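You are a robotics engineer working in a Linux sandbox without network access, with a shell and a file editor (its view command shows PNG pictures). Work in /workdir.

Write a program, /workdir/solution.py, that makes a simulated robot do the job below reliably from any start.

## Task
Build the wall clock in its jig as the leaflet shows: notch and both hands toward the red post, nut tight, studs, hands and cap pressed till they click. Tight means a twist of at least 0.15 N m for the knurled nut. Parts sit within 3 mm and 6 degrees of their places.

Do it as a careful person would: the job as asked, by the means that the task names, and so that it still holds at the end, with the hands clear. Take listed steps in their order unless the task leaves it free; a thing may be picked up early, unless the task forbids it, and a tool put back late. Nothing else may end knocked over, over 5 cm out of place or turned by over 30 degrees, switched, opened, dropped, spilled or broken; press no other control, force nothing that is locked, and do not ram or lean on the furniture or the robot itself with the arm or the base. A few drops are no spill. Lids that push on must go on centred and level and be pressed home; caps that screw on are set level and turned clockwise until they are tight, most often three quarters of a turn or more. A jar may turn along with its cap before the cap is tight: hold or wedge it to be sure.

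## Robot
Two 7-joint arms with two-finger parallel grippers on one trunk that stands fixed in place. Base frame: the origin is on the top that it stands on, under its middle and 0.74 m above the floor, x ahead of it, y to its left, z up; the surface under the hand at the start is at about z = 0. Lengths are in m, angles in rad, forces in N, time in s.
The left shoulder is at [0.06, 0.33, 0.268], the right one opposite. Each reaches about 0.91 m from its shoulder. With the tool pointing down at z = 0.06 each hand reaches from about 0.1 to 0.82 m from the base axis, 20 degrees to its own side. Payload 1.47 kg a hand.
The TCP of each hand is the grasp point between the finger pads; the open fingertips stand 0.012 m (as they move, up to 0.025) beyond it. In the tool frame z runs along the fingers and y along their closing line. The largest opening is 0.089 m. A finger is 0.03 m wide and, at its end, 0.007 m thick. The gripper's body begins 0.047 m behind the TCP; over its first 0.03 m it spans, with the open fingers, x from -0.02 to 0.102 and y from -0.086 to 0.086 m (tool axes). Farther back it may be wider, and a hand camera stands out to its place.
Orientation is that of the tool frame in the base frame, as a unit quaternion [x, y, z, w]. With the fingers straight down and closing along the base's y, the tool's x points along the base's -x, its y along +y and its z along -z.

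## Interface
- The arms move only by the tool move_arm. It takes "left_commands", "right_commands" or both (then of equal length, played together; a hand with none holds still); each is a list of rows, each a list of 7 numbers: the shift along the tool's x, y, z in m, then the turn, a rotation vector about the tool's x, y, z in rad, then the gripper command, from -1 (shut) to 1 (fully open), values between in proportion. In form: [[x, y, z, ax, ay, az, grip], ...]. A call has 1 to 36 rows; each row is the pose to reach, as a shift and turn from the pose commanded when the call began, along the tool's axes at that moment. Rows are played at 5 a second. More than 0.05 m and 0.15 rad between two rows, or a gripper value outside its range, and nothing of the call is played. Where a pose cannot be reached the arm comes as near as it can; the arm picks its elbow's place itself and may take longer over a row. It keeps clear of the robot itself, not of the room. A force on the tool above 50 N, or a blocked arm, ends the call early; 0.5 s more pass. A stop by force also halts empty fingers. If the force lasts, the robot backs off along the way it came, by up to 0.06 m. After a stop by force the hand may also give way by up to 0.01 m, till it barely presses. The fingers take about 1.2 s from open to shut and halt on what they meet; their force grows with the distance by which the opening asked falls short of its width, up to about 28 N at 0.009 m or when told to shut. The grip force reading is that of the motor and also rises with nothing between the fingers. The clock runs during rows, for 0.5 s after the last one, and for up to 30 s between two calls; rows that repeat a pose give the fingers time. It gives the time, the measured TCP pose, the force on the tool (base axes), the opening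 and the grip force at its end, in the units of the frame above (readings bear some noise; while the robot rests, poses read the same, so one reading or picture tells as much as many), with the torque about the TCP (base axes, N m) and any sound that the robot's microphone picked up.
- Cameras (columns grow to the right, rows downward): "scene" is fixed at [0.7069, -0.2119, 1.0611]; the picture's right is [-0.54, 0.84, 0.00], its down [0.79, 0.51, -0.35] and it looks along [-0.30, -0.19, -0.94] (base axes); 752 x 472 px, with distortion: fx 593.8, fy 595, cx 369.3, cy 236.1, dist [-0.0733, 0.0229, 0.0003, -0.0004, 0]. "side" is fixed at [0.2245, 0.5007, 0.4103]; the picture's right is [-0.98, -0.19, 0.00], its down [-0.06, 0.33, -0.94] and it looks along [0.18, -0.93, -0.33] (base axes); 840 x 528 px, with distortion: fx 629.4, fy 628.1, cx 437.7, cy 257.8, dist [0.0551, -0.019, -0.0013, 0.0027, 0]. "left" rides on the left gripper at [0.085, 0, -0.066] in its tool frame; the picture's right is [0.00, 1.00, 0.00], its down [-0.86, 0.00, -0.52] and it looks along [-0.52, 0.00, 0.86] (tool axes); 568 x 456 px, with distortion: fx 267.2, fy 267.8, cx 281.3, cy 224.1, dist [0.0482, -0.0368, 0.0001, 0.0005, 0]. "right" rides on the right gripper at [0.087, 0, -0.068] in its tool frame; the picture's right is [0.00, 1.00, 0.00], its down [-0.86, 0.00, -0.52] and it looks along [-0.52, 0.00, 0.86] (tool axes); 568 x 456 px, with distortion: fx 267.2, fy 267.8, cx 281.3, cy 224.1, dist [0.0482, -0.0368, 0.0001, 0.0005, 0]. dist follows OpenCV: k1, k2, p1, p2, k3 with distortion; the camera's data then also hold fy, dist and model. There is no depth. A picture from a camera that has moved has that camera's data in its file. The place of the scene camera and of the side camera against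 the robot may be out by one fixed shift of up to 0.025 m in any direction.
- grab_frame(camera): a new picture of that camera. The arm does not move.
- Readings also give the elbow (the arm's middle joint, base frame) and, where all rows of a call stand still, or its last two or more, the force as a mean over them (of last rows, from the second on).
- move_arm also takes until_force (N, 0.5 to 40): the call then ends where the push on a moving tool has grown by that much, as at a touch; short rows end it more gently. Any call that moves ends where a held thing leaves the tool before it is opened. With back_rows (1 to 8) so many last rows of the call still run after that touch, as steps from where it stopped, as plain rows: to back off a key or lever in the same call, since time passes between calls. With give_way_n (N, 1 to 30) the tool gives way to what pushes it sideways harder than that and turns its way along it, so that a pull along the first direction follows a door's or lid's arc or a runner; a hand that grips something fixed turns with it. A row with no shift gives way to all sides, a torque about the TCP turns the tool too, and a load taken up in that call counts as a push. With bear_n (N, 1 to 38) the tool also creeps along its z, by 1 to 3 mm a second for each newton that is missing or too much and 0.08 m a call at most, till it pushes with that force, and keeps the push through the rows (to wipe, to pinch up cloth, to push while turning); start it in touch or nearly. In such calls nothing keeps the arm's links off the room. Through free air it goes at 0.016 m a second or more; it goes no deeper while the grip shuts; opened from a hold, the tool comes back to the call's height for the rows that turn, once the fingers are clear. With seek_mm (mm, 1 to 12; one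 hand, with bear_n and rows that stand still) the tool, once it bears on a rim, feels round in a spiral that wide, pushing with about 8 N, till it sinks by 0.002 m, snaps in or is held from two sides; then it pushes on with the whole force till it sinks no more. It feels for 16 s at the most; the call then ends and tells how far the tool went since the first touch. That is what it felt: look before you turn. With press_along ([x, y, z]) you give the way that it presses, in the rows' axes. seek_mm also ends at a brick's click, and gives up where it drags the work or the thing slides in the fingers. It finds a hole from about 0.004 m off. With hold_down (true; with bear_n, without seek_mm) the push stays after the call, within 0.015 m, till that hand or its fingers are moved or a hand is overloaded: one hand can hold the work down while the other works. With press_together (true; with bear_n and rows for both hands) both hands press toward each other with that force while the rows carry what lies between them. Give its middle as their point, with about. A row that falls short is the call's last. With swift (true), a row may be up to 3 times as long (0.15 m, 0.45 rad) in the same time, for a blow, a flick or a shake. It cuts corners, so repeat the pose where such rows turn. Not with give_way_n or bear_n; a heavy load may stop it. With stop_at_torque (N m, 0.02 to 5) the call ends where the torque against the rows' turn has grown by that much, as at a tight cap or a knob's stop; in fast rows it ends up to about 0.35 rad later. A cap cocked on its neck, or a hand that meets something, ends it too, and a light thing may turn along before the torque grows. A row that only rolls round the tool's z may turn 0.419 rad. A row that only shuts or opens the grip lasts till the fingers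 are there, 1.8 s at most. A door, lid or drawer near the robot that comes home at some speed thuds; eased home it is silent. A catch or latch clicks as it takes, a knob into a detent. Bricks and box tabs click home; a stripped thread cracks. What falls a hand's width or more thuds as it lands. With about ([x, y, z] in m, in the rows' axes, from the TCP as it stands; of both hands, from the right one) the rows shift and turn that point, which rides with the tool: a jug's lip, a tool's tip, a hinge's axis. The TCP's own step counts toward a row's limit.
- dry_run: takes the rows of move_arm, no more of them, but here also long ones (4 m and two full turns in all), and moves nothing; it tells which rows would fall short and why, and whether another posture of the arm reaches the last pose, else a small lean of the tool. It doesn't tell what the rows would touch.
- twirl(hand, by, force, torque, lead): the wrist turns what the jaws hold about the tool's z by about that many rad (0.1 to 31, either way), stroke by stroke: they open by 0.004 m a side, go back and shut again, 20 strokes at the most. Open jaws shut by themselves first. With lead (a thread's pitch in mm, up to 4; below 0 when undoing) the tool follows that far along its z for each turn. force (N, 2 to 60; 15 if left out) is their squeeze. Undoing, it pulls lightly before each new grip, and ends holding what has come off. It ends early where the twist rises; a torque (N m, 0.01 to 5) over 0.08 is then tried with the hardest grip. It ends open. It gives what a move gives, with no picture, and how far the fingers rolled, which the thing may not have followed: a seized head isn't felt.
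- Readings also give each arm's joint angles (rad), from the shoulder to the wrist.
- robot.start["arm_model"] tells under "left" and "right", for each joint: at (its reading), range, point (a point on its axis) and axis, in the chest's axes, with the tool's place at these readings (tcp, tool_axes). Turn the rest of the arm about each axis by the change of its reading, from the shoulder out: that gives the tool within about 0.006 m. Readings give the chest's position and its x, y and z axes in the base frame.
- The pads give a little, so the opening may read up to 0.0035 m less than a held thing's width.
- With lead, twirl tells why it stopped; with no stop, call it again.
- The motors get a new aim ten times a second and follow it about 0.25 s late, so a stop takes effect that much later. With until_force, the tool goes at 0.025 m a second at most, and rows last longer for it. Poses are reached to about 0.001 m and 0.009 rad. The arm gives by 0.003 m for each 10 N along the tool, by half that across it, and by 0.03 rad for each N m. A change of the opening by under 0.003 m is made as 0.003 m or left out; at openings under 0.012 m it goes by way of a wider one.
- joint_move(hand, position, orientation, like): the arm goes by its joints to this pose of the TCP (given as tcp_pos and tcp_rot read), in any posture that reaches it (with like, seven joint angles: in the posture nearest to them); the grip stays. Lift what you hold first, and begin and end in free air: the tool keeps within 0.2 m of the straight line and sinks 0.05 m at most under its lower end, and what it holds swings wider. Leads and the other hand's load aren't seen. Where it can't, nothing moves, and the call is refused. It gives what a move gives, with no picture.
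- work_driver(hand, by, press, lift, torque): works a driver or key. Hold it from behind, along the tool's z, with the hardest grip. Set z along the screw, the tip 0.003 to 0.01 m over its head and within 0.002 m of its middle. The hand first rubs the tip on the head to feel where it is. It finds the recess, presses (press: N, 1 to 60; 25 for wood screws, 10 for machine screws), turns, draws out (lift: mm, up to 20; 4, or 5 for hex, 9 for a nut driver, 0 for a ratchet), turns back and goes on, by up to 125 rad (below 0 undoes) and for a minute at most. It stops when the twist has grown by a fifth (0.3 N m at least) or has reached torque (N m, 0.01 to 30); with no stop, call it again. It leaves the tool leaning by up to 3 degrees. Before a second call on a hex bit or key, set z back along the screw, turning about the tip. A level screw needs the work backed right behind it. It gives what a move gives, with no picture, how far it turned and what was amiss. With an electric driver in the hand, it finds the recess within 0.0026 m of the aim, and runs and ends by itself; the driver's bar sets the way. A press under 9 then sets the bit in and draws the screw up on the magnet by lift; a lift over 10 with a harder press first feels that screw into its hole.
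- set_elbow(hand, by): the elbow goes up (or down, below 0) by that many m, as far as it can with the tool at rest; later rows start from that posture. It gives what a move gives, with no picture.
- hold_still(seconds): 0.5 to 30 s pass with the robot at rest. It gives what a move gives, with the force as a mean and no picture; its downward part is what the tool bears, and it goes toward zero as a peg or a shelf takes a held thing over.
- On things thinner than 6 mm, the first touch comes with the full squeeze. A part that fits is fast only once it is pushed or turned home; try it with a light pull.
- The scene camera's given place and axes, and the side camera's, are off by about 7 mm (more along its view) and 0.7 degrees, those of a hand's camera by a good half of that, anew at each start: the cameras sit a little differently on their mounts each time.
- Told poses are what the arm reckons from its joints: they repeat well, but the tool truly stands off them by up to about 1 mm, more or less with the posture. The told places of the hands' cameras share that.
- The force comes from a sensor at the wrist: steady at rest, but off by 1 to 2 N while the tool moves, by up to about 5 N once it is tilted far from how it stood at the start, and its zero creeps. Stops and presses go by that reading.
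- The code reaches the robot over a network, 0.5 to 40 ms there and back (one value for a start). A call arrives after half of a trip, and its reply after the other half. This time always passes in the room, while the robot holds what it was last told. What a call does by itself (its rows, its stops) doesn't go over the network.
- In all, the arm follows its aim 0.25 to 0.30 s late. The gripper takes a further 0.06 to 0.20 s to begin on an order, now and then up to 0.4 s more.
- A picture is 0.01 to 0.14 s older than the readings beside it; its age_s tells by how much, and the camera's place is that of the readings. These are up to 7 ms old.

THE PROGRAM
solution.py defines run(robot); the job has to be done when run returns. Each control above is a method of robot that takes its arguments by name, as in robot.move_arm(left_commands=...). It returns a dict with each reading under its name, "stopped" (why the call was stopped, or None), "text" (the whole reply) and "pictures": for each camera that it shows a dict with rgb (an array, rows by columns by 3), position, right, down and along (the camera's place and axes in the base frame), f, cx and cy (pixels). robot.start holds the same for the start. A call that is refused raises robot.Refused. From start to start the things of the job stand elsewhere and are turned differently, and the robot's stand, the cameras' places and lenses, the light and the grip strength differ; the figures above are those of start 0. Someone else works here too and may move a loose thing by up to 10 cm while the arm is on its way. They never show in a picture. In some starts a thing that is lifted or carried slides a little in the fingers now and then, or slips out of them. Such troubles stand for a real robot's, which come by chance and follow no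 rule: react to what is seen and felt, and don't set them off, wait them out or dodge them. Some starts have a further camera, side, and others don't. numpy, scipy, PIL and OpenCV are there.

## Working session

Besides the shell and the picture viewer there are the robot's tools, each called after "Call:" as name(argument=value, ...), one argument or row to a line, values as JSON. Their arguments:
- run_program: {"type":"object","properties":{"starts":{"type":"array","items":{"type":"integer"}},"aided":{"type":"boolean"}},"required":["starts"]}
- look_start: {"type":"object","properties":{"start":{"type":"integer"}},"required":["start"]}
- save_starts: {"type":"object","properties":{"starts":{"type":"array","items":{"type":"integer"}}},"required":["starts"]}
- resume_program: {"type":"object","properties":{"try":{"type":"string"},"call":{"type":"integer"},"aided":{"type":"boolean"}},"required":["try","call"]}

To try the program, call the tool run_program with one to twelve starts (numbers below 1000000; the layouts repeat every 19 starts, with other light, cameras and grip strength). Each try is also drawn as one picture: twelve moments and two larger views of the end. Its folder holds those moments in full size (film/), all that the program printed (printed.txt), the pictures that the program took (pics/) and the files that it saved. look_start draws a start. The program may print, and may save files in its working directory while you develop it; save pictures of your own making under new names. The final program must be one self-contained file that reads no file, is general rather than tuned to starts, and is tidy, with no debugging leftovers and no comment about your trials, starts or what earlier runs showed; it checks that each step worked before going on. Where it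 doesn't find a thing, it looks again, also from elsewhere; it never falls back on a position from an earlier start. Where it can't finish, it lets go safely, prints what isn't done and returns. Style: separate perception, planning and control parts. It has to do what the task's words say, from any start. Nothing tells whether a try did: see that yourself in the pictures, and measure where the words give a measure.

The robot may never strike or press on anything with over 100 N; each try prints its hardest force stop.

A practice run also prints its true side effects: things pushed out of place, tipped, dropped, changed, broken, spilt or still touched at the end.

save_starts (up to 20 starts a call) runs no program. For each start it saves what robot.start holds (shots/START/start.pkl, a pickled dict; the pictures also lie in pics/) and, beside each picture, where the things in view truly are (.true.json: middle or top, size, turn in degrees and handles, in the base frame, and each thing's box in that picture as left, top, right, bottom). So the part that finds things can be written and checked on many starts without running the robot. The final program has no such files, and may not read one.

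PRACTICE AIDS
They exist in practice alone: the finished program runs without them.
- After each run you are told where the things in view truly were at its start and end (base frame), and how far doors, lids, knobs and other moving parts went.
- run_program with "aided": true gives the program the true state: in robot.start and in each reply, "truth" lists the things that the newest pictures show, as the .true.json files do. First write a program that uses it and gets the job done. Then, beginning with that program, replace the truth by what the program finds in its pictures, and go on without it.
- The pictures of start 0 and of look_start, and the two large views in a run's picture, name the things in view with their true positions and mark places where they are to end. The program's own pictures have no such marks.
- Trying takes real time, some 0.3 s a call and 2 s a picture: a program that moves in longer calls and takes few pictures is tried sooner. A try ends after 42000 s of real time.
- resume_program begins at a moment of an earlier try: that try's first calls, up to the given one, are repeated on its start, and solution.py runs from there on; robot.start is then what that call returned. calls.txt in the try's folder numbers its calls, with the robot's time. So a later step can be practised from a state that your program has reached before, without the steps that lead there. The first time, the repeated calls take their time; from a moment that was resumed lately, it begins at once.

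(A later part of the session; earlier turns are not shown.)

```bash
cd /workdir && cat src/47_scout.py src/60_debug.py
```

```text
class Scout:
    """Takes the hand camera where it is needed to find and measure things, and enters them on the bench's map."""

    def __init__(self, rig):
        self.rig, self.bench = rig, rig.bench
        self.missing = [STUD_BODY] * 4 + [NUT_BODY, CAP_BODY]  # loose parts that have yet to be found
        self.scene_mount, self.scene_quality = None, 0.45

    def calibrate(self):
        """Measures the jig and, with it, how the hand camera sits on its mount. Gives the views that it took."""
        rig, bench, views = self.rig, self.bench, []
        overview = rig.look_at(place(bench.jig, (0.02, 0, 0.11)), 0.24, elevations=(1.4, 1.2), name='over')
        if overview is not None:
            turns = np.radians(np.arange(-15, 16, 1.5))
            bench.jig = search([overview], JIG_MARKS, (-0.07, -0.07), (0.07, 0.07), turns, bench.jig, 0.003)[0][1]
        first = yaw_of(rig.arm.pose)
        for quarter in range(4):
            azimuths = first + quarter * np.pi / 2 + np.array([0.0, -0.3, 0.3])
            target = place(bench.jig, (0.012, 0.012, 0.068)) + (0.045 - 0.03 * quarter) * heading(azimuths[0] + np.pi / 2)
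            views.append(rig.look_at(target, 0.19, azimuths, (1.3, 1.05) if quarter % 2 else (0.95, 1.2), name='jig'))
        views = [view for view in views if view is not None]
        if len(views) >= 3:
            guess = best_turn(views, jig_outline(), bench.jig, np.radians(np.arange(-21, 22, 3)), 27, jig_solids)
            if self.adopt_calibration(*calibrate(views, guess)):
                return views
        raise Trouble("the jig could not be measured")

    def adopt_calibration(self, mount, jig, support):
        log('calib', mm(mount[:3, 3]), np.degrees(turn_of(mount)), mm(jig[:3, 3]), np.degrees(yaw_of(jig)), support)  #DBG
        if support > 0.7:
            self.rig.mount, self.bench.jig, self.bench.shaft = mount, jig, jig
        return support > 0.7

    def survey(self, views=(), low=Bench.AREA_LOW, high=Bench.AREA_HIGH, sweep=0):
        """Adds views from above until the open spots of a part of the work area have been seen twice.

        Each later sweep looks from other sides and from lower down."""
        bench, rig, views = self.bench, self.rig, list(views)
        solids = rig.screens() + ([leaflet_solid(bench.jig @ flat_pose(0.25, 0))] if bench.leaflet is None else [])
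        spots = bench.surface(0.025, low, high).reshape(-1, 3) + 0.012 * Z
        spots = spots[distance_to(solids, spots) > 0.005]
        targets = [np.linspace(start + 0.13, end - 0.13, int((end - start) / 0.18) + 1) for start, end in zip(low, high)]
        poses = [viewpoint(place(bench.jig, target), 0.3 - 0.04 * min(sweep, 1), azimuth + 0.4 * sweep, (1.4, 1.05, 0.8)[sweep % 3])
                 for azimuth in np.arange(6) * np.pi / 3 for target in lattice(*targets, 0.0)]
        poses = [pose for pose, cost in zip(poses, rig.rate([[pose] for pose in poses], 0.015)[0]) if cost < 1.8]

        def covered(view):
            return view.sees(spots, solids, 0.004) & (np.linalg.norm(spots - view.eye, axis=1) < 0.42)

        example = views[0] if views else rig.view()
        covers = [covered(example.moved_to(pose)) for pose in poses]
        seen = sum(covered(view) * 1 for view in views) + np.zeros(len(spots))
        for _ in range(10):
            gains = np.array([np.mean(cover * np.select([seen == 0, seen == 1], [1.0, 0.4])) for cover in covers])
            if gains.max(initial=0) < 0.02:
                break
            picks = np.argsort(-gains)[:8]
            index = rig.go([[poses[pick]] for pick in picks], 0.015, -4 * gains[picks] / gains.max(), roam=False)
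            if index is not None:
                views.append(rig.view('survey'))
                seen += covers[picks[index]]
                log('survey', gains[picks[index]], np.mean(seen == 0), np.mean(seen == 1))  #DBG
            for pick in sorted(picks if index is None else picks[[index]], reverse=True):
                del poses[pick], covers[pick]
        return views

    def take_stock(self, views):
        """Finds the leaflet, the parts board, the face and the loose parts."""
        bench = self.bench
        for sweep in range(3):
            views = self.survey(views if sweep == 0 else (), sweep=sweep)
            if sweep == 0 and not self.adopt_calibration(*calibrate(views, bench.jig, (4, 0))):
                views = [view.remounted(self.rig.mount) for view in views]
            if bench.leaflet is None:
                leaflet, support = find_leaflet(views, bench.jig, jig_solids(bench.jig))
                log('leaflet', mm(place(inverse(bench.jig), leaflet[:3, 3])), support)  #DBG
                bench.leaflet = leaflet if support > 0.3 else None
            if bench.board is None:
                self.enter_board(views)
            if bench.face is None:
                self.enter_face(views)
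            if bench.board is not None and bench.face is not None:
                self.enter_items(views)
                if not self.missing or sweep > 0:
                    return
        raise Trouble("the parts board or the clock face was not found")

    def enter_board(self, views):
        bench = self.bench
        board, support = find_board(views, bench.jig, Bench.AREA_LOW, Bench.AREA_HIGH, jig_solids(bench.jig))
        log('board', mm(place(inverse(bench.jig), board[:3, 3])), support)  #DBG
        if support > 0.45:
            bench.board = board
            bench.waiting = {part: board @ flat_pose(*part.slot, RIDGE_TOP) for part in bench.waiting or BOARD_PARTS}

    def enter_face(self, views):
        bench = self.bench
        face, support = find_face(views, bench.jig, Bench.AREA_LOW, Bench.AREA_HIGH, jig_solids(bench.jig))
        log('face', mm(place(inverse(bench.jig), face[:3, 3])), np.degrees(yaw_of(inverse(bench.jig) @ face)), support)  #DBG
        if support > 0.55:
            bench.face = face
            bench.stand = face[:2, 3] if bench.stand is None else bench.stand

    def enter_items(self, views, low=Bench.AREA_LOW, high=Bench.AREA_HIGH):
        for item in find_items(views, self.bench.surface(0.002, low, high), self.rig.screens(), self.missing, self.bench.loose):
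            self.bench.loose.append(item)
            self.missing.remove(item.body)
        log('missing', [body.name for body in self.missing])  #DBG

    def look_for(self, body, near=None):
        """Searches for a loose part, first round the point where it was last seen and then everywhere."""
        areas = [(Bench.AREA_LOW, Bench.AREA_HIGH, sweep) for sweep in range(3)]
        if near is not None:
            middle = place(inverse(self.bench.jig), near)[:2]
            areas = [(middle - 0.135, middle + 0.135, sweep) for sweep in range(2)] + areas
        count = self.missing.count(body)
        for low, high, sweep in areas:
            self.enter_items(self.survey((), low, high, sweep), low, high)
            if self.missing.count(body) < count:
                return
        raise Trouble(f"a {body.name} was not found")

    def lose(self, item):
        self.bench.loose.remove(item)
        self.missing.append(item.body)

    def inspect(self, item):
        """Measures a loose part from close by and tells whether it is still there."""
        views = self.rig.look_twice(item.centre, 0.15, (1.1, 1.35, 0.8), name='inspect')
        if not views:
            return True
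        level = self.bench.level_under(item)
        pose, mismatch = locate_body(views, item.body, item.centre, level, self.rig.screens() + self.bench.neighbours(item), item.pose)
        log('inspect', item.body.name, len(views), mm(place(pose, item.body.middle) - item.centre), pose[:3, 2], mismatch)  #DBG
        _tell(self.rig, item.body, pose)  #DBG
        if mismatch < MISMATCH_LIMIT:
            item.pose = pose
        return mismatch < MISMATCH_LIMIT

    def measure_face(self):
        """Measures the face on its stand from close by; if it is not where it was, searches for it."""
        bench = self.bench
        for sweep in range(3):
            views = self.rig.look_twice(bench.face[:3, 3] + 0.006 * Z, 0.21, (1.3, 1.1), name='face')
            solids = self.rig.screens(bench.face)
            disc, _ = best_fit(views, disc_outline(), [bench.face], (0.01, 0.01, 0.001, 1e-6, 1e-6, 1e-6), solids)
            face, support = fit_face(views, turn_to_notch(views, disc, solids), solids)
            log('face', mm(place(inverse(bench.jig), face[:3, 3])), np.degrees(turn_of(inverse(bench.jig) @ face)), support)  #DBG
            _tell(self.rig, 'face', face)  #DBG
            if support > 0.6:
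                bench.face = flat_pose(*face[:2, 3], yaw_of(face), face[2, 3])
                return
            self.enter_face(self.survey(sweep=sweep))
        raise Trouble("the clock face was not found on its stand")

    def measure_dial(self, views):
        """Measures the face in the jig and tells the share of its edges that was found."""
        bench = self.bench
        guess = shifted(bench.face_seat, FACE_THICKNESS * Z) if bench.dial is None else bench.dial
        solids = bench.fittings + jig_solids(bench.jig)[3:5] + ([Ball(self.rig.load_pose[:3, 3], 0.013)] if self.rig.load else [])
        dial, support = fit_face(views, guess, solids, (0.002, 0.002, 0.002, 0.005, 0.005, 0.01), 4)
        log('dial', mm(place(inverse(bench.jig), dial[:3, 3])), np.degrees(turn_of(inverse(bench.jig) @ dial)), support)  #DBG
        return dial, support

    def sight_shaft(self, stack):
        """Measures the shaft, on which the parts stand as high as `stack`, and gives the views that it took."""
        bench = self.bench
        views = self.rig.look_twice(bench.shaft[:3, 3] + (SHAFT_TIP + 0.003) * Z, 0.135, (1.0, 1.2, 0.85), name='shaft')
        if stack < SHAFT_TIP - 0.008:
            shaft, support = locate_shaft(views, bench.shaft, stack, [])
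            log('shaft', mm(place(inverse(bench.jig), shaft[:3, 3])), support, len(views))  #DBG
            if support > 0.5 and len(views) == 2 and np.linalg.norm((shaft - bench.jig)[:2, 3]) < 0.003:
                bench.shaft = flat_pose(*shaft[:2, 3], yaw_of(bench.jig))
        return views

    def measure_seated(self, part):
        """How a part on the shaft lies relative to its seat, and the share of its edges that was found."""
        views, seat = self.sight_shaft(part.seat + part.height + 0.001), self.bench.seat(part)
        spreads = (0.001, 0.001, 0.002, 1e-6, *((0.05, 0.08) if part.blade else (1e-6, 1e-6)))
        pose, support = fit_outline(views, part_outline(part), seat, jig_solids(self.bench.shaft)[3:4], spreads, 4)
        log('seated', part.name, mm(place(inverse(seat), pose[:3, 3])), np.degrees(turn_of(inverse(seat) @ pose)), support)  #DBG
        _tell(self.rig, part, seat)  #DBG
        return inverse(seat) @ pose, support

    def align_scene_camera(self):
        """Corrects the fixed camera's place by the jig, if it now sees the jig better than before."""
        view, jig = View(self.rig.arm.picture("scene")), self.bench.jig
        _snap(self.rig, 'scene')  #DBG
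        solids = jig_solids(jig) + self.rig.arm_solids()
        seen, support = fit_outline([view], jig_outline(), jig, solids, (0.02, 0.02, 0.015, 1e-6, 1e-6, 0.015), 24)
        quality = support * np.mean(view.sees(place(jig, ring(0.06, POST_TOP)), self.rig.arm_solids()))
        log('scene', mm((seen - jig)[:3, 3]), np.degrees(yaw_of(inverse(jig) @ seen)), support, quality)  #DBG
        if quality > self.scene_quality:
            self.scene_mount, self.scene_quality = inverse(view.told) @ jig @ inverse(seen) @ view.told, quality

    def sight_held_face(self):
        """Corrects the face's pose in the fingers if the fixed camera shows that it has slid."""
        rig = self.rig
        if self.scene_mount is None:
            return
        rig.arm.wait(0.5)
        view, expected = View(rig.arm.picture("scene"), self.scene_mount), rig.load_pose @ make_pose(FACE_THICKNESS * Z)
        _snap(self.rig, 'heldface')  #DBG
        face, support = fit_face([view], expected, rig.arm_solids(), (0.005, 0.005, 1e-6, 1e-6, 1e-6, 0.05), 6)
        slide = inverse(expected) @ face
        log('held face', mm(slide[:3, 3]), np.degrees(yaw_of(slide)), support, 'at', mm(place(inverse(self.bench.jig), face[:3, 3])))  #DBG
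        _tell(self.rig, 'face', expected)  #DBG
        if support > 0.6 and np.linalg.norm(slide[:2, 3]) + 0.1 * abs(yaw_of(slide)) > 0.002:
            rig.load.held = rig.load.held @ slide

    def sight_held_hand(self):
        """Corrects the turn of a clock hand in the fingers, and tells whether its blade showed clearly."""
        rig, view = self.rig, self.rig.view('held')
        part, expected, spreads = rig.load.thing, rig.load_pose, (0.002, 0.0005, 0.001, 0.01, 0.03, 0.03)
        fits = [fit_outline([view], part_outline(part), expected @ flat_pose(0, 0, turn), (), spreads, 3, margin=0.0)
                for turn in np.radians(np.arange(-15, 16, 3))]
        pose, support = max(fits, key=lambda fit: fit[1])
        log('in hand', part.name, np.degrees(turn_of(inverse(expected) @ pose)), np.round([fit[1] for fit in fits], 2))  #DBG
        _tell(rig, part, expected)  #DBG
        clear = support > max(0.6, min(fit[1] for fit in fits) + 0.15)
        if clear:
            rig.load.held = rig.load.held @ flat_pose(0, 0, yaw_of(inverse(expected) @ pose))
        return clear

    def sees_stud(self, index):
        """Whether a stud stands in this hole; where one view leaves doubt, it looks again from another side."""
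        head, pose = Body("head", STUD_BODY.pieces[:1]), shifted(self.bench.hole(index), 0.001 * Z)
        azimuths, seen = ALL_ROUND, False
        for _ in range(3):
            view = self.rig.look_at(place(pose, head.middle), 0.14, azimuths, (1.1, 1.3), name='stud')
            if view is None:
                break
            patch = Patch(view, head, place(pose, head.middle), [])
            if patch.usable:
                fitted, mismatch = fit_body([patch], head, pose, (0.0003, 0.0003, 0.0005, 0.02, 0.02))
                log('stud', index, mm((fitted - pose)[:3, 3]), mismatch)  #DBG
                _tell(self.rig, STUD_BODY, pose)  #DBG
                if mismatch < 0.15 and np.linalg.norm((fitted - pose)[:3, 3]) < 0.0035:
                    return True
                seen = True
            azimuths = other_sides(view, pose[:3, 3])
        return not seen
def _snap(rig, name):  #DBG
    a = rig.arm; r = a.grabbed; cam = next(iter(r['pictures'])); _LOG['truth'] = r.get('truth')  #DBG
    ld = rig.load  #DBG
    pickle.dump({'pic': dict(r['pictures'][cam]), 'tool': a.pose if cam == a.side else None, 'tool_': a.pose, 'w': a.opening, 'truth': r.get('truth'), 'q': a.posture, 'mount': rig.mount if cam == a.side else np.eye(4), 'jig': rig.bench.jig, 'shaft': rig.bench.shaft, 'load': ld and (ld.thing.name, ld.held)}, open('%04d_%s.pkl' % (_LOG['calls'], name), 'wb'))  #DBG
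_NAMES = {'hanger': ('steel hanger', (.021, 0, .001)), 'rubber washer': ('rubber washer', (0, 0, .0015)), 'brass washer': ('brass washer', (0, 0, .001)), 'nut': ('knurled nut', (0, 0, .0045)), 'hour hand': ('short hour hand', (.018, 0, .0035)), 'minute hand': ('long minute hand', (.028, 0, .0035)), 'cap': ('white cap', (0, 0, .0055)), 'stud': ('hour stud', (0, 0, .002)), 'face': ('poured clock face', (0, 0, -.003)), 'clock face': ('poured clock face', (0, 0, .003))}  #DBG
def _tell(rig, thing, pose):  #DBG
    name, off = _NAMES[getattr(thing, 'name', thing)]; c = place(pose, off)  #DBG
    ts = [t for t in _LOG.get('truth') or [] if t['name'] == name]  #DBG
    if not ts: return log('    TRUTH', name, 'not shown') if _LOG.get('truth') is not None else None  #DBG
    t = min(ts, key=lambda t: np.linalg.norm(t['centre'] - c)); d = np.array(t['centre']) - c  #DBG
    log('    TRUTH', name, 'minus expected: tool', mm(d @ rig.arm.pose[:3, :3]).round(1), 'jig', mm(d @ rig.bench.jig[:3, :3]).round(1), 'yaw', round(np.degrees(wrap(np.radians(t['yaw'] + 90) - yaw_of(pose)))), 'tilt', t['tilt'], round(np.degrees(np.arccos(np.clip(pose[2, 2], -1, 1)))), t['foot_top_z'])  #DBG
def _watch_over(job):  #DBG
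    def hook(a):  #DBG
        if a is not job.arm: return  #DBG
        c, r = a.kinematics.balls(a.posture, np.zeros((0, 4))); b = job.bench; s = b.room() + b.things()  #DBG
        g = np.array([x.distance(c[0]) - r for x in s]); i, j = np.unravel_index(g.argmin(), g.shape)  #DBG
        if g.min() < 0.004: log('LINK CLOSE', mm(g.min()), 'solid', i, 'ball', j, a.posture)  #DBG
    def peek(name):  #DBG
        job.arm.picture('scene' if job.rig.load and job.rig.load.thing is FACE else None); _snap(job.rig, name)  #DBG
        if job.rig.load: _tell(job.rig, job.rig.load.thing, job.rig.load_pose)  #DBG
    _LOG['hook'] = hook; _LOG['peek'] = peek  #DBG
def _save(job, number, name):  #DBG
    log('STEP', number, name)  #DBG
    names = {id(v): k for k, v in globals().items() if isinstance(v, (Part, Body)) or (isinstance(v, type) and v.__module__ == Job.__module__)}  #DBG
    names[id(job.robot)] = 'robot'  #DBG
    class P(pickle.Pickler):  #DBG
        def persistent_id(s, o): return names.get(id(o))  #DBG
    if job.arm is None: return  #DBG
    reply = job.arm.reply; job.arm.grabbed = None; job.arm.reply = {k: v for k, v in reply.items() if k != 'pictures'}  #DBG
    with open('state_%02d.pk' % number, 'wb') as f: P(f).dump((job, number, _LOG['calls']))  #DBG
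def _restore(robot, path):  #DBG
    class U(pickle.Unpickler):  #DBG
        def persistent_load(s, k): return robot if k == 'robot' else globals()[k]  #DBG
    job, _LOG['from'], _LOG['calls'] = U(open(path, 'rb')).load(); _watch_over(job); job.arm.planner = Planner(job.arm.kinematics); job.bench.__dict__.setdefault('surprises', [])  #DBG
    job.__dict__.setdefault('faults', [])  #DBG
    return job  #DBG
def run(robot):  #DBG
    _watch(2400)  #DBG
    try:  #DBG
        job = _restore(robot, RESUME) if 'RESUME' in globals() else Job(robot)  #DBG
        for shortfall in job.build(): print('Not done:', shortfall); log('NOT DONE', shortfall)  #DBG
        log('END'); job.arm.picture('scene'); _snap(job.rig, 'end')  #DBG
    except BaseException: log(traceback.format_exc()); print('EXC')  #DBG
```

```bash
cd /workdir && cat src/10_models.py src/24_search.py
```

```text
# ----------------------------------------------------------------------------------------------------------------------
# Dimensions. The jig's frame lies on the table under the shaft, with x toward the red post.
# ----------------------------------------------------------------------------------------------------------------------

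PLATE_LOW, PLATE_HIGH = (-0.07, -0.07, 0.0), (0.115, 0.07, 0.01)
POSTS = [(x, y) for x in (-0.055, 0.055) for y in (-0.055, 0.055)]
POST_RADIUS, POST_TOP = 0.0059, 0.0663
RED_POST, RED_POST_RADIUS, RED_POST_TOP = (0.098, 0.0), 0.0039, 0.08
HOUSING_HALF, POCKET_HALF, HOUSING_TOP = 0.0358, 0.0288, 0.057
MOVEMENT_HALF, MOVEMENT_TOP = 0.028, 0.061
SHAFT_STEPS = [(0.004, 0.085), (0.0027, 0.093), (0.0018, 0.1), (0.0012, 0.105)]  # radius and top of each step
THREAD_TOP, SHAFT_TIP = SHAFT_STEPS[0][1], SHAFT_STEPS[-1][1]

BOARD_HALF, BOARD_TOP, RIDGE_TOP = (0.08, 0.125), 0.014, 0.022
BOARD_HOLES = [(-0.058, y) for y in (0.052, 0.0, -0.052, -0.104)]
RIDGES = [((0.052, y), 0.003) for y in (0.102, 0.058, -0.01, -0.052)]  # middle and half width; all are 0.036 long
RIDGES += [((-0.005, y), 0.005) for y in (0.1, 0.048)] + [((-0.005, y), 0.003) for y in (-0.063, -0.103)]

FACE_RADIUS, FACE_THICKNESS = 0.1, 0.006
NOTCH_ROOT, NOTCH_HALF_WIDTH = 0.093, 0.005
STUD_HOLES = [0.08 * heading(quarter * np.pi / 2) for quarter in range(4)]
STAND_RADIUS, STAND_TOP = 0.045, 0.04

LEAFLET_HALF_WIDTH, LEAFLET_TOP, LEAFLET_SLOPE = 0.21, 0.265, 0.62  # its frame lies under its lower edge


@dataclass(frozen=True)
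class Part:
    """A part that goes on the shaft. Its frame lies in its underside, at the hole, with x toward its long end."""
    name: str
    radius: float
    hole: float
    height: float
    seat: float  # height of its underside in the finished clock
    slot: tuple = None  # x, y and yaw on the parts board
    tips: float = 0.0  # how high above its underside the fingertips should stand
    blade: tuple = ()  # half of the outline of its long end
    grips: tuple = (0.0,)  # the places along its x where it can be taken, the best first


HANGER = Part("hanger", 0.01, 0.0043, 0.002, 0.061, (-0.005, -0.062, -np.pi / 2), -0.002,
              ((-0.01, 0.004), (-0.004, 0.01), (0.046, 0.01), (0.052, 0.004)), (0.021, 0.032, 0.044, 0.008))
RUBBER = Part("rubber washer", 0.0105, 0.0044, 0.003, 0.063, (-0.005, 0.1, 0.0), -0.002)
BRASS = Part("brass washer", 0.01, 0.0043, 0.002, 0.072, (-0.005, 0.048, 0.0), -0.003)
NUT = Part("nut", 0.0125, 0.004, 0.009, 0.074)
HOUR = Part("hour hand", 0.007, 0.0026, 0.007, 0.086, (0.052, 0.09, -np.pi / 2), 0.001,
            ((-0.015, 0.0043), (0.004, 0.003), (0.036, 0.0055), (0.051, 0.0)))
MINUTE = Part("minute hand", 0.007, 0.00175, 0.007, 0.093, (0.052, -0.02, -np.pi / 2), 0.001,
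              ((-0.015, 0.0043), (0.004, 0.003), (0.05, 0.004), (0.071, 0.0)))
CAP = Part("cap", 0.0065, 0.0015, 0.011, 0.1)
FACE = Part("clock face", FACE_RADIUS, 0.0046, FACE_THICKNESS, 0.066)
BOARD_PARTS = (HANGER, RUBBER, BRASS, HOUR, MINUTE)
SKEW_LIMIT = np.radians(5.5)


@dataclass(frozen=True)
class Body:
    """A small turned part that lies about loose: convex pieces, each given as rings of radius and height."""
    name: str
    pieces: tuple

    def rings(self, piece):
        angles = np.arange(24) * np.pi / 12
        return np.array([(radius * np.cos(angle), radius * np.sin(angle), z) for radius, z in piece for angle in angles])

    def underside(self, pose):
        return min(place(pose, self.rings(piece))[:, 2].min() for piece in self.pieces)

    @property
    def width(self):
        return 2 * max(radius for radius, _ in self.pieces[0])

    @property
    def height(self):
        return max(z for _, z in self.pieces[0])

    @property
    def middle(self):
        return self.height / 2 * Z

    @property
    def reach(self):
        return max(np.hypot(radius, z - self.middle[2]) for piece in self.pieces for radius, z in piece)


STUD_PIN = 0.006
STUD_BODY = Body("stud", (((0.006, 0.0), (0.006, 0.0088), (0.0048, 0.01), (0.005, 0.0012)),
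                          ((0.0024, 0.0), (0.0024, -0.0046), (0.0013, -0.006))))
NUT_BODY = Body("nut", (((0.0125, 0.0), (0.0125, 0.009)),))
CAP_BODY = Body("cap", (((0.0065, 0.0), (0.0065, 0.009), (0.0045, 0.011), (0.005, 0.002)),))
BODIES = {NUT: NUT_BODY, CAP: CAP_BODY}


@dataclass(eq=False)
class Item:
    """A loose part and where it lies."""
    body: Body
    pose: np.ndarray
    attempts: int = 0

    @property
    def centre(self):
        return place(self.pose, self.body.middle)

    @property
    def axis(self):
        return self.pose[:3, 2]

    @property
    def ball(self):
        return Ball(self.centre, self.body.reach)


@dataclass
class Load:
    """What the hand holds: a Part or a Body, its pose in the tool frame, the opening, and where the tool took it."""
    thing: object
    held: np.ndarray
    width: float
    origin: np.ndarray

    def balls(self):
        """Spheres that fill it, in the tool frame."""
        thing = self.thing
        if isinstance(thing, Body):
            rows = [(0, 0, thing.height / 2, thing.height / 2)]
        else:
            rows = [(x, 0, 0.003, 0.004) for x in np.arange(thing.blade[0][0], thing.blade[-1][0], 0.008)] if thing.blade else []
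        rows = np.reshape(rows, (-1, 4))
        return np.c_[place(self.held, rows[:, :3]), rows[:, 3]]


CAMERA_PLACE, CAMERA_SLANT = (0.086, 0.0, -0.067), 0.543  # in the tool frame; it looks past the fingertips
POLE_LEAN = 0.255  # of the pole on the robot's trunk, backward
FULL_OPENING = 0.089
FINGER_HALF_WIDTH, FINGER_THICKNESS = 0.015, 0.007


def fingertip(opening):
    """How far the fingertips stand beyond the TCP."""
    return float(np.interp(opening, [0, 0.008, 0.025, 0.04, 0.06, 0.089], [0.0244, 0.025, 0.0252, 0.0241, 0.021, 0.0124]))


def gripper_balls(opening):
    """Spheres that fill the gripper, in the tool frame; those of the fingers come first."""
    tip, half = fingertip(opening), opening / 2
    rows = []
    for side, (back, radius) in itertools.product((-1, 1), ((0.003, 0.0035), (0.009, 0.0035), (0.018, 0.006),
                                                           (0.027, 0.006), (0.036, 0.006), (0.045, 0.008))):
        rows += [(x, side * (half + radius), tip - back, radius)
                 for x in np.linspace(-1, 1, 6 if radius < 0.005 else 4) * (FINGER_HALF_WIDTH - 0.85 * radius)]
    joint, knuckle = np.array([half + 0.01, tip - 0.055]), np.array([0.043 + 0.362 * opening, -0.043 - 0.36 * opening])
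    for side, x, share in itertools.product((-1, 1), (-0.006, 0.006), np.linspace(0, 1, 4)):
        y, z = joint + share * (knuckle - joint)
        rows.append((x, side * y, z, 0.01))
    rows += [(x, y, -0.063, 0.013) for x in (-0.01, 0.01) for y in (-0.036, -0.012, 0.012, 0.036)]
    rows += [(0, y, z, 0.028) for y in (-0.021, 0.021) for z in (-0.085, -0.11, -0.135)]
    rows += [(-0.043, y, z, 0.012) for y in (-0.007, 0.007) for z in (-0.093, -0.117)]
    rows += [(0.087, 0, -0.087, 0.023), (0.058, 0, -0.112, 0.012)]
    rows += [(0, 0, z, 0.04) for z in (-0.17, -0.21, -0.25)]
    return np.array(rows)


def jig_solids(jig):
    return [Box.spanning(jig, PLATE_LOW, PLATE_HIGH),
            Box.spanning(jig, (-HOUSING_HALF, -HOUSING_HALF, 0), (HOUSING_HALF, HOUSING_HALF, HOUSING_TOP)),
            Box.spanning(jig, (-MOVEMENT_HALF, -MOVEMENT_HALF, 0), (MOVEMENT_HALF, MOVEMENT_HALF, MOVEMENT_TOP)),
            Column(jig[:2, 3], 0.004, 0, SHAFT_TIP),
            Column(place(jig, (*RED_POST, 0)), RED_POST_RADIUS, 0, RED_POST_TOP),
            *[Column(place(jig, (*post, 0)), POST_RADIUS, 0, POST_TOP) for post in POSTS]]


def board_solids(board):
    return [Box.spanning(board, (-BOARD_HALF[0], -BOARD_HALF[1], 0), (*BOARD_HALF, BOARD_TOP)),
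            *[Box.spanning(board, (x - 0.018, y - half, 0), (x + 0.018, y + half, RIDGE_TOP)) for (x, y), half in RIDGES]]


def part_solids(part, pose):
    solids = [Column(pose[:2, 3], part.radius, pose[2, 3], pose[2, 3] + part.height)]
    if part.blade:
        xs, ys = zip(*part.blade)
        solids.append(Box.spanning(pose, (min(xs), -max(ys), 0), (max(xs), max(ys), 0.002)))
    return solids


# ----------------------------------------------------------------------------------------------------------------------
# Searching the bench by colour
# ----------------------------------------------------------------------------------------------------------------------

def colour_cues(view):
    """Maps from 0 to 1 that tell how a pixel differs from the wood of the bench, whatever the light's colour."""
    tone = np.log(cv2.GaussianBlur(view.image, (0, 0), 0.6) + 4)
    area = view.open_area(0.004) * (view.image.min(-1) < 250)
    rows, columns = np.mgrid[4:len(tone):6, 4:tone.shape[1]:6].reshape(2, -1)
    ground = view.on_level(np.c_[columns, rows], 0.0)
    colours = tone[rows, columns][(area[rows, columns] > 0) & (np.linalg.norm(ground - (0.35, 0, 0), axis=1) < 0.8)]
    colours = colours if len(colours) > 50 else tone[rows, columns]
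    colours = colours[colours[:, 1] >= np.percentile(colours[:, 1], 35)]
    warmth = colours[:, 0] - colours[:, 2]
    steps = np.arange(0, 1.5, 0.01)
    votes = np.exp(-0.5 * ((warmth - steps[:, None]) / 0.035) ** 2).sum(1)
    commonest = steps[np.argmax(votes * np.exp(3 * np.minimum(steps - np.median(warmth), 0.15)))]
    nearest = np.argsort(np.abs(warmth - commonest))[:len(warmth) // 5 + 1]
    red, green, blue = np.moveaxis(tone - np.median(colours[nearest], 0), -1, 0)
    cues = {"grey": (blue - red - 0.05) / 0.22, "wood": np.minimum(1 - (blue - red - 0.05) / 0.22, 2 + green / 0.7),
            "dark": -(green + 0.2) / 0.8, "pale": np.minimum((blue - red - 0.03) / 0.1, 1.5 + green / 0.6),
            "red": (red - green - 0.15) / 0.4, "teal": (green - red - 0.2) / 0.4}
    return {name: (np.clip(cue, 0, 1) * area).astype(np.float32) for name, cue in {**cues, "seen": 1}.items()}


def ring(radius, z, count=16):
    return [(*(radius * heading(angle))[:2], z) for angle in np.arange(count) * 2 * np.pi / count]


def lattice(xs, ys, z):
    return [(x, y, z) for x in xs for y in ys]


def on_slot(part, xs):
    return [(*place(flat_pose(*part.slot), (x, 0, 0))[:2], RIDGE_TOP + 0.002) for x in xs]


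# What shows where on a thing: cue, points in the thing's frame, and how far off the cue may be.
JIG_MARKS = [("grey", lattice((-0.06, -0.02, 0.02, 0.06, 0.1), (-0.06, 0.06), 0.01) + lattice((-0.06, 0.1), (-0.025, 0.025), 0.01), 0),
             ("wood", lattice((-0.05, 0.02, 0.09), (-0.09, 0.09), 0.01) + lattice((-0.09, 0.135), (-0.05, 0.05), 0.01), 0),
             ("grey", lattice((-0.03, 0, 0.03), (-0.03, 0, 0.03), 0.06), 0),
             ("red", [(*RED_POST, z) for z in (0.03, 0.05, 0.07)], 0.006)]
FACE_MARKS = [("grey", ring(0.09, 0.046), 0), ("dark", ring(0.09, 0.046), 0), ("wood", ring(0.115, 0.046), 0),
              ("red", ring(0.058, 0.046), 0.008), ("pale", ring(0.04, 0.046), 0.008)]
BOARD_MARKS = [("teal", on_slot(HOUR, (0, 0.015, 0.035)), 0.004), ("red", on_slot(MINUTE, (0, 0.02, 0.04, 0.055)), 0.004),
               ("grey", on_slot(HANGER, (0.012, 0.022, 0.032)), 0.004), ("dark", on_slot(RUBBER, (-0.007, 0.007)), 0.004),
               ("wood", lattice((-0.04, 0.02), (-0.09, -0.03, 0.03, 0.09), BOARD_TOP), 0)]
LEAFLET_MARKS = [("pale", lattice((0.012 * LEAFLET_SLOPE,), np.linspace(-0.2, 0.2, 9), 0.012), 0.004),
                 *[("pale", lattice((z * LEAFLET_SLOPE,), np.linspace(-0.2, 0.2, 7), z), 0.008) for z in (0.08, 0.16)],
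                 ("wood", lattice((-0.015,), np.linspace(-0.2, 0.2, 9), 0.0), 0),
                 ("wood", lattice((0.02 * LEAFLET_SLOPE,), (-0.23, 0.23), 0.02), 0)]


def search(views, marks, low, high, yaws, frame=np.eye(4), cell=0.005, count=3):
    """The flat poses, within a rectangle of the frame, at which a thing's marks show best: (score, pose), best first."""
    pad = int(max(np.hypot(x, y) for _, points, _ in marks for x, y, _ in points) / cell) + 2
    xs, ys = (np.arange(start - pad * cell, end + pad * cell, cell) for start, end in zip(low, high))
    grid = place(frame, np.stack(np.meshgrid(xs, ys, [0.0], indexing="ij"), -1)[:, :, 0])
    layers = {}
    for name, points, slack in marks:
        for z in {point[2] for point in points}:
            cue, seen = (sum(view.on_grid(key, grid + z * Z, cell) for view in views) for key in (name, "seen"))
            size = 2 * round(slack / cell) + 1
            layers[name, z, slack] = cv2.dilate(cue / np.maximum(seen, 1), np.ones((size, size), np.uint8))
    best = np.zeros((2, len(xs) - 2 * pad, len(ys) - 2 * pad))
    for yaw in yaws:
        score = 1.0
        for name, points, slack in marks:
            steps = np.round(place(flat_pose(0, 0, yaw), points)[:, :2] / cell).astype(int) + pad
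            score = score * (0.1 + sum(layers[name, point[2], slack][i:i + best.shape[1], j:j + best.shape[2]]
                                       for point, (i, j) in zip(points, steps)) / len(points))
        better = score > best[0]
        best[0][better], best[1][better] = score[better], yaw
    found = []
    for _ in range(count):
        i, j = np.unravel_index(np.argmax(best[0]), best[0].shape)
        found.append((best[0, i, j] / 1.1 ** len(marks), frame @ flat_pose(xs[i + pad], ys[j + pad], best[1, i, j])))
        best[0, max(i - 8, 0):i + 9, max(j - 8, 0):j + 9] = 0
    return found


def best_fit(views, outline, guesses, spreads, solids=()):
    """The guess that, once fitted, is borne out best, and the share of its edges that was found."""
    fits = [fit_outline(views, outline, guess, solids, spreads, reach=12, reaches=(6, 4, 2.5)) for guess in guesses]
    pose = max(fits, key=lambda fit: fit[1])[0]
    return fit_outline(views, outline, pose, solids, spreads)


def find_leaflet(views, jig, solids):
    guesses = search(views, LEAFLET_MARKS, (0.1, -0.3), (0.4, 0.3), np.radians(np.arange(-30, 31, 2)), jig, count=4)
    foot = Outline(0.006).line((0, -LEAFLET_HALF_WIDTH, 0.003), (0, LEAFLET_HALF_WIDTH, 0.003))
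    pose, support = best_fit(views, foot, [pose for _, pose in guesses], (0.02, 1e-6, 1e-6, 1e-6, 1e-6, 0.1), solids)

    def edge_step(trial):
        """How much paler it is just inside the side edges than just outside."""
        points = place(trial, lattice((0,), (-1, 1), 0))[:, None] - trial[:3, 3]
        rise = place(trial, [(z * LEAFLET_SLOPE, 0, z) for z in np.arange(0.01, 0.08, 0.005)])
        inside, outside = (rise + points * (LEAFLET_HALF_WIDTH + offset) for offset in (-0.003, 0.005))
        return sum(np.sum((sample(view.cues["pale"], view.project(inside)) - sample(view.cues["pale"], view.project(outside)))
                          * (sample(view.cues["seen"], view.project(outside)) > 0.9)) for view in views)

    return max((pose @ flat_pose(0, y) for y in np.arange(-0.15, 0.15, 0.003)), key=edge_step), support


def find_board(views, jig, low, high, solids):
    guesses = search(views, BOARD_MARKS, low, high, np.radians(np.arange(0, 360, 3)), jig, count=2)
    return best_fit(views, board_outline(), [pose for _, pose in guesses], (0.01, 0.01, 1e-6, 1e-6, 1e-6, 0.1), solids)


def find_face(views, jig, low, high, solids):
    guesses = [shifted(pose, (STAND_TOP + FACE_THICKNESS) * Z) for _, pose in search(views, FACE_MARKS, low, high, [0.0], jig)]
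    disc, _ = best_fit(views, disc_outline(), guesses, (0.01, 0.01, 0.001, 1e-6, 1e-6, 1e-6), solids)
    return fit_face(views, turn_to_notch(views, disc, solids), solids)


def turn_to_notch(views, face, solids):
    """The pose of a face turned so that its x points to the notch."""
    turns = np.radians(np.arange(0, 360, 0.5))
    rim = np.stack([np.cos(turns), np.sin(turns), 0 * turns], 1)
    marks = np.zeros((2, len(turns)))
    for view in views:
        spots = [place(face, radius * rim) for radius in (0.0975, 0.08 - 0.0044, 0.08 + 0.0044, 0.08)]
        seen = np.all(view.sees(spots, solids), 0)
        edge, inner, outer, hole = np.log(sample(view.image, view.project(spots))[..., 0] + 20)
        notch = ndimage.uniform_filter1d(edge, 7, mode="wrap")
        notch -= np.maximum(np.roll(notch, 12), np.roll(notch, -12))
        ringed = ndimage.uniform_filter1d(np.minimum(inner, outer) - hole, 5, mode="wrap")
        marks += seen * np.roll(seen, 12) * np.roll(seen, -12) * np.maximum([notch, ringed], 0)
    score = marks[0] + sum(np.roll(marks[1], quarter * len(turns) // 4) for quarter in range(4))
    return face @ flat_pose(0, 0, turns[np.argmax(score)])


def fit_face(views, guess, solids, spreads=(0.003, 0.003, 0.001, 0.003, 0.003, 0.03), reach=0):
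    return fit_outline(views, face_outline(), guess, solids, spreads, reach)


def brass_cue(colours, seen, cell):
    """How much yellower a small spot is than its surroundings."""
    cue = cv2.GaussianBlur(yellowness(colours), (0, 0), 0.7)
    window = np.ones((round(0.034 / cell) | 1,) * 2, np.uint8)
    ground = cv2.dilate(np.where(seen, cv2.erode(np.where(seen, cue, 9), window), -9), window)
    return cv2.GaussianBlur(np.minimum(cue - np.maximum(ground, 0.3), 0.45) * seen, (0, 0), 0.003 / cell)


def cap_cue(colours, seen, cell):
    """How much whiter a disc of the cap's size is than anything round it."""
    cue = np.log(colours[..., 2] + 10)
    radius = np.hypot(*np.mgrid[-6:7, -6:7]) * cell
    inside = cv2.erode(cue, (radius < 0.0035).astype(np.uint8))
    around = cv2.dilate(np.where(seen, cv2.blur(cue, (3, 3)), 0), (np.abs(radius - 0.011) < 0.0012).astype(np.uint8))
    return cv2.dilate(np.clip(inside - around, -0.05, 0.3), np.ones((2, 2), np.uint8))


def find_spots(views, grid, cue, solids):
    """The points of a square grid at which a cue stands out in the views that see them: (strength, point), best first."""
    cell = np.linalg.norm((grid[1, 0] - grid[0, 0])[:2])
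    coarse = grid[1::3, 1::3]
    total, count = np.zeros((2, *grid.shape[:2]))
    for view in views:
        seen = view.sees(coarse, solids, 0.004, 0.002) & (np.linalg.norm(coarse - view.eye, axis=-1) < 0.5)
        seen = cv2.resize(seen.astype("f"), grid.shape[1::-1]) > 0.99
        weight = seen / np.linalg.norm(grid - view.eye, axis=-1) ** 2
        total += weight * cue(sample(view.image, view.project(grid)), seen, cell)
        count += weight
    strength = total / (count + 2)
    peaks = (strength == ndimage.maximum_filter(strength, round(0.02 / cell) | 1)) & (strength > 0.06)
    return sorted(((strength[i, j], grid[i, j]) for i, j in zip(*np.nonzero(peaks))), key=lambda spot: -spot[0])


def find_items(views, grid, solids, wanted, known):
    """Those of the wanted bodies that the views show on the surface of the grid, apart from the known items."""
    wanted, found = list(wanted), []
    for cue, height, bodies in ((brass_cue, 0.006, (STUD_BODY, NUT_BODY)), (cap_cue, CAP.height, (CAP_BODY,))):
        if not any(body in wanted for body in bodies):
            continue
        for _, spot in find_spots(views, grid + height * Z, cue, solids)[:18]:
            if distance_to([item.ball for item in known + found], spot) < 0.004:
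                continue
            nearest = sorted((view for view in views if view.sees(spot[None], solids, 0.006, 0.002)[0]),
                             key=lambda view: np.linalg.norm(view.eye - spot))[:3]
            fits = [(*locate_body(nearest, body, spot, spot[2] - height, solids), body) for body in bodies]
            pose, mismatch, body = min(fits, key=lambda fit: fit[1])
            item = Item(body, pose)
            if mismatch < MISMATCH_LIMIT and body in wanted and distance_to([item.ball for item in known + found], item.centre) > 0:
                log('found', body.name, mm(item.centre), item.axis, mismatch)  #DBG
                found.append(item)
                wanted.remove(body)
                if not any(body in wanted for body in bodies):
                    break
    return found
```

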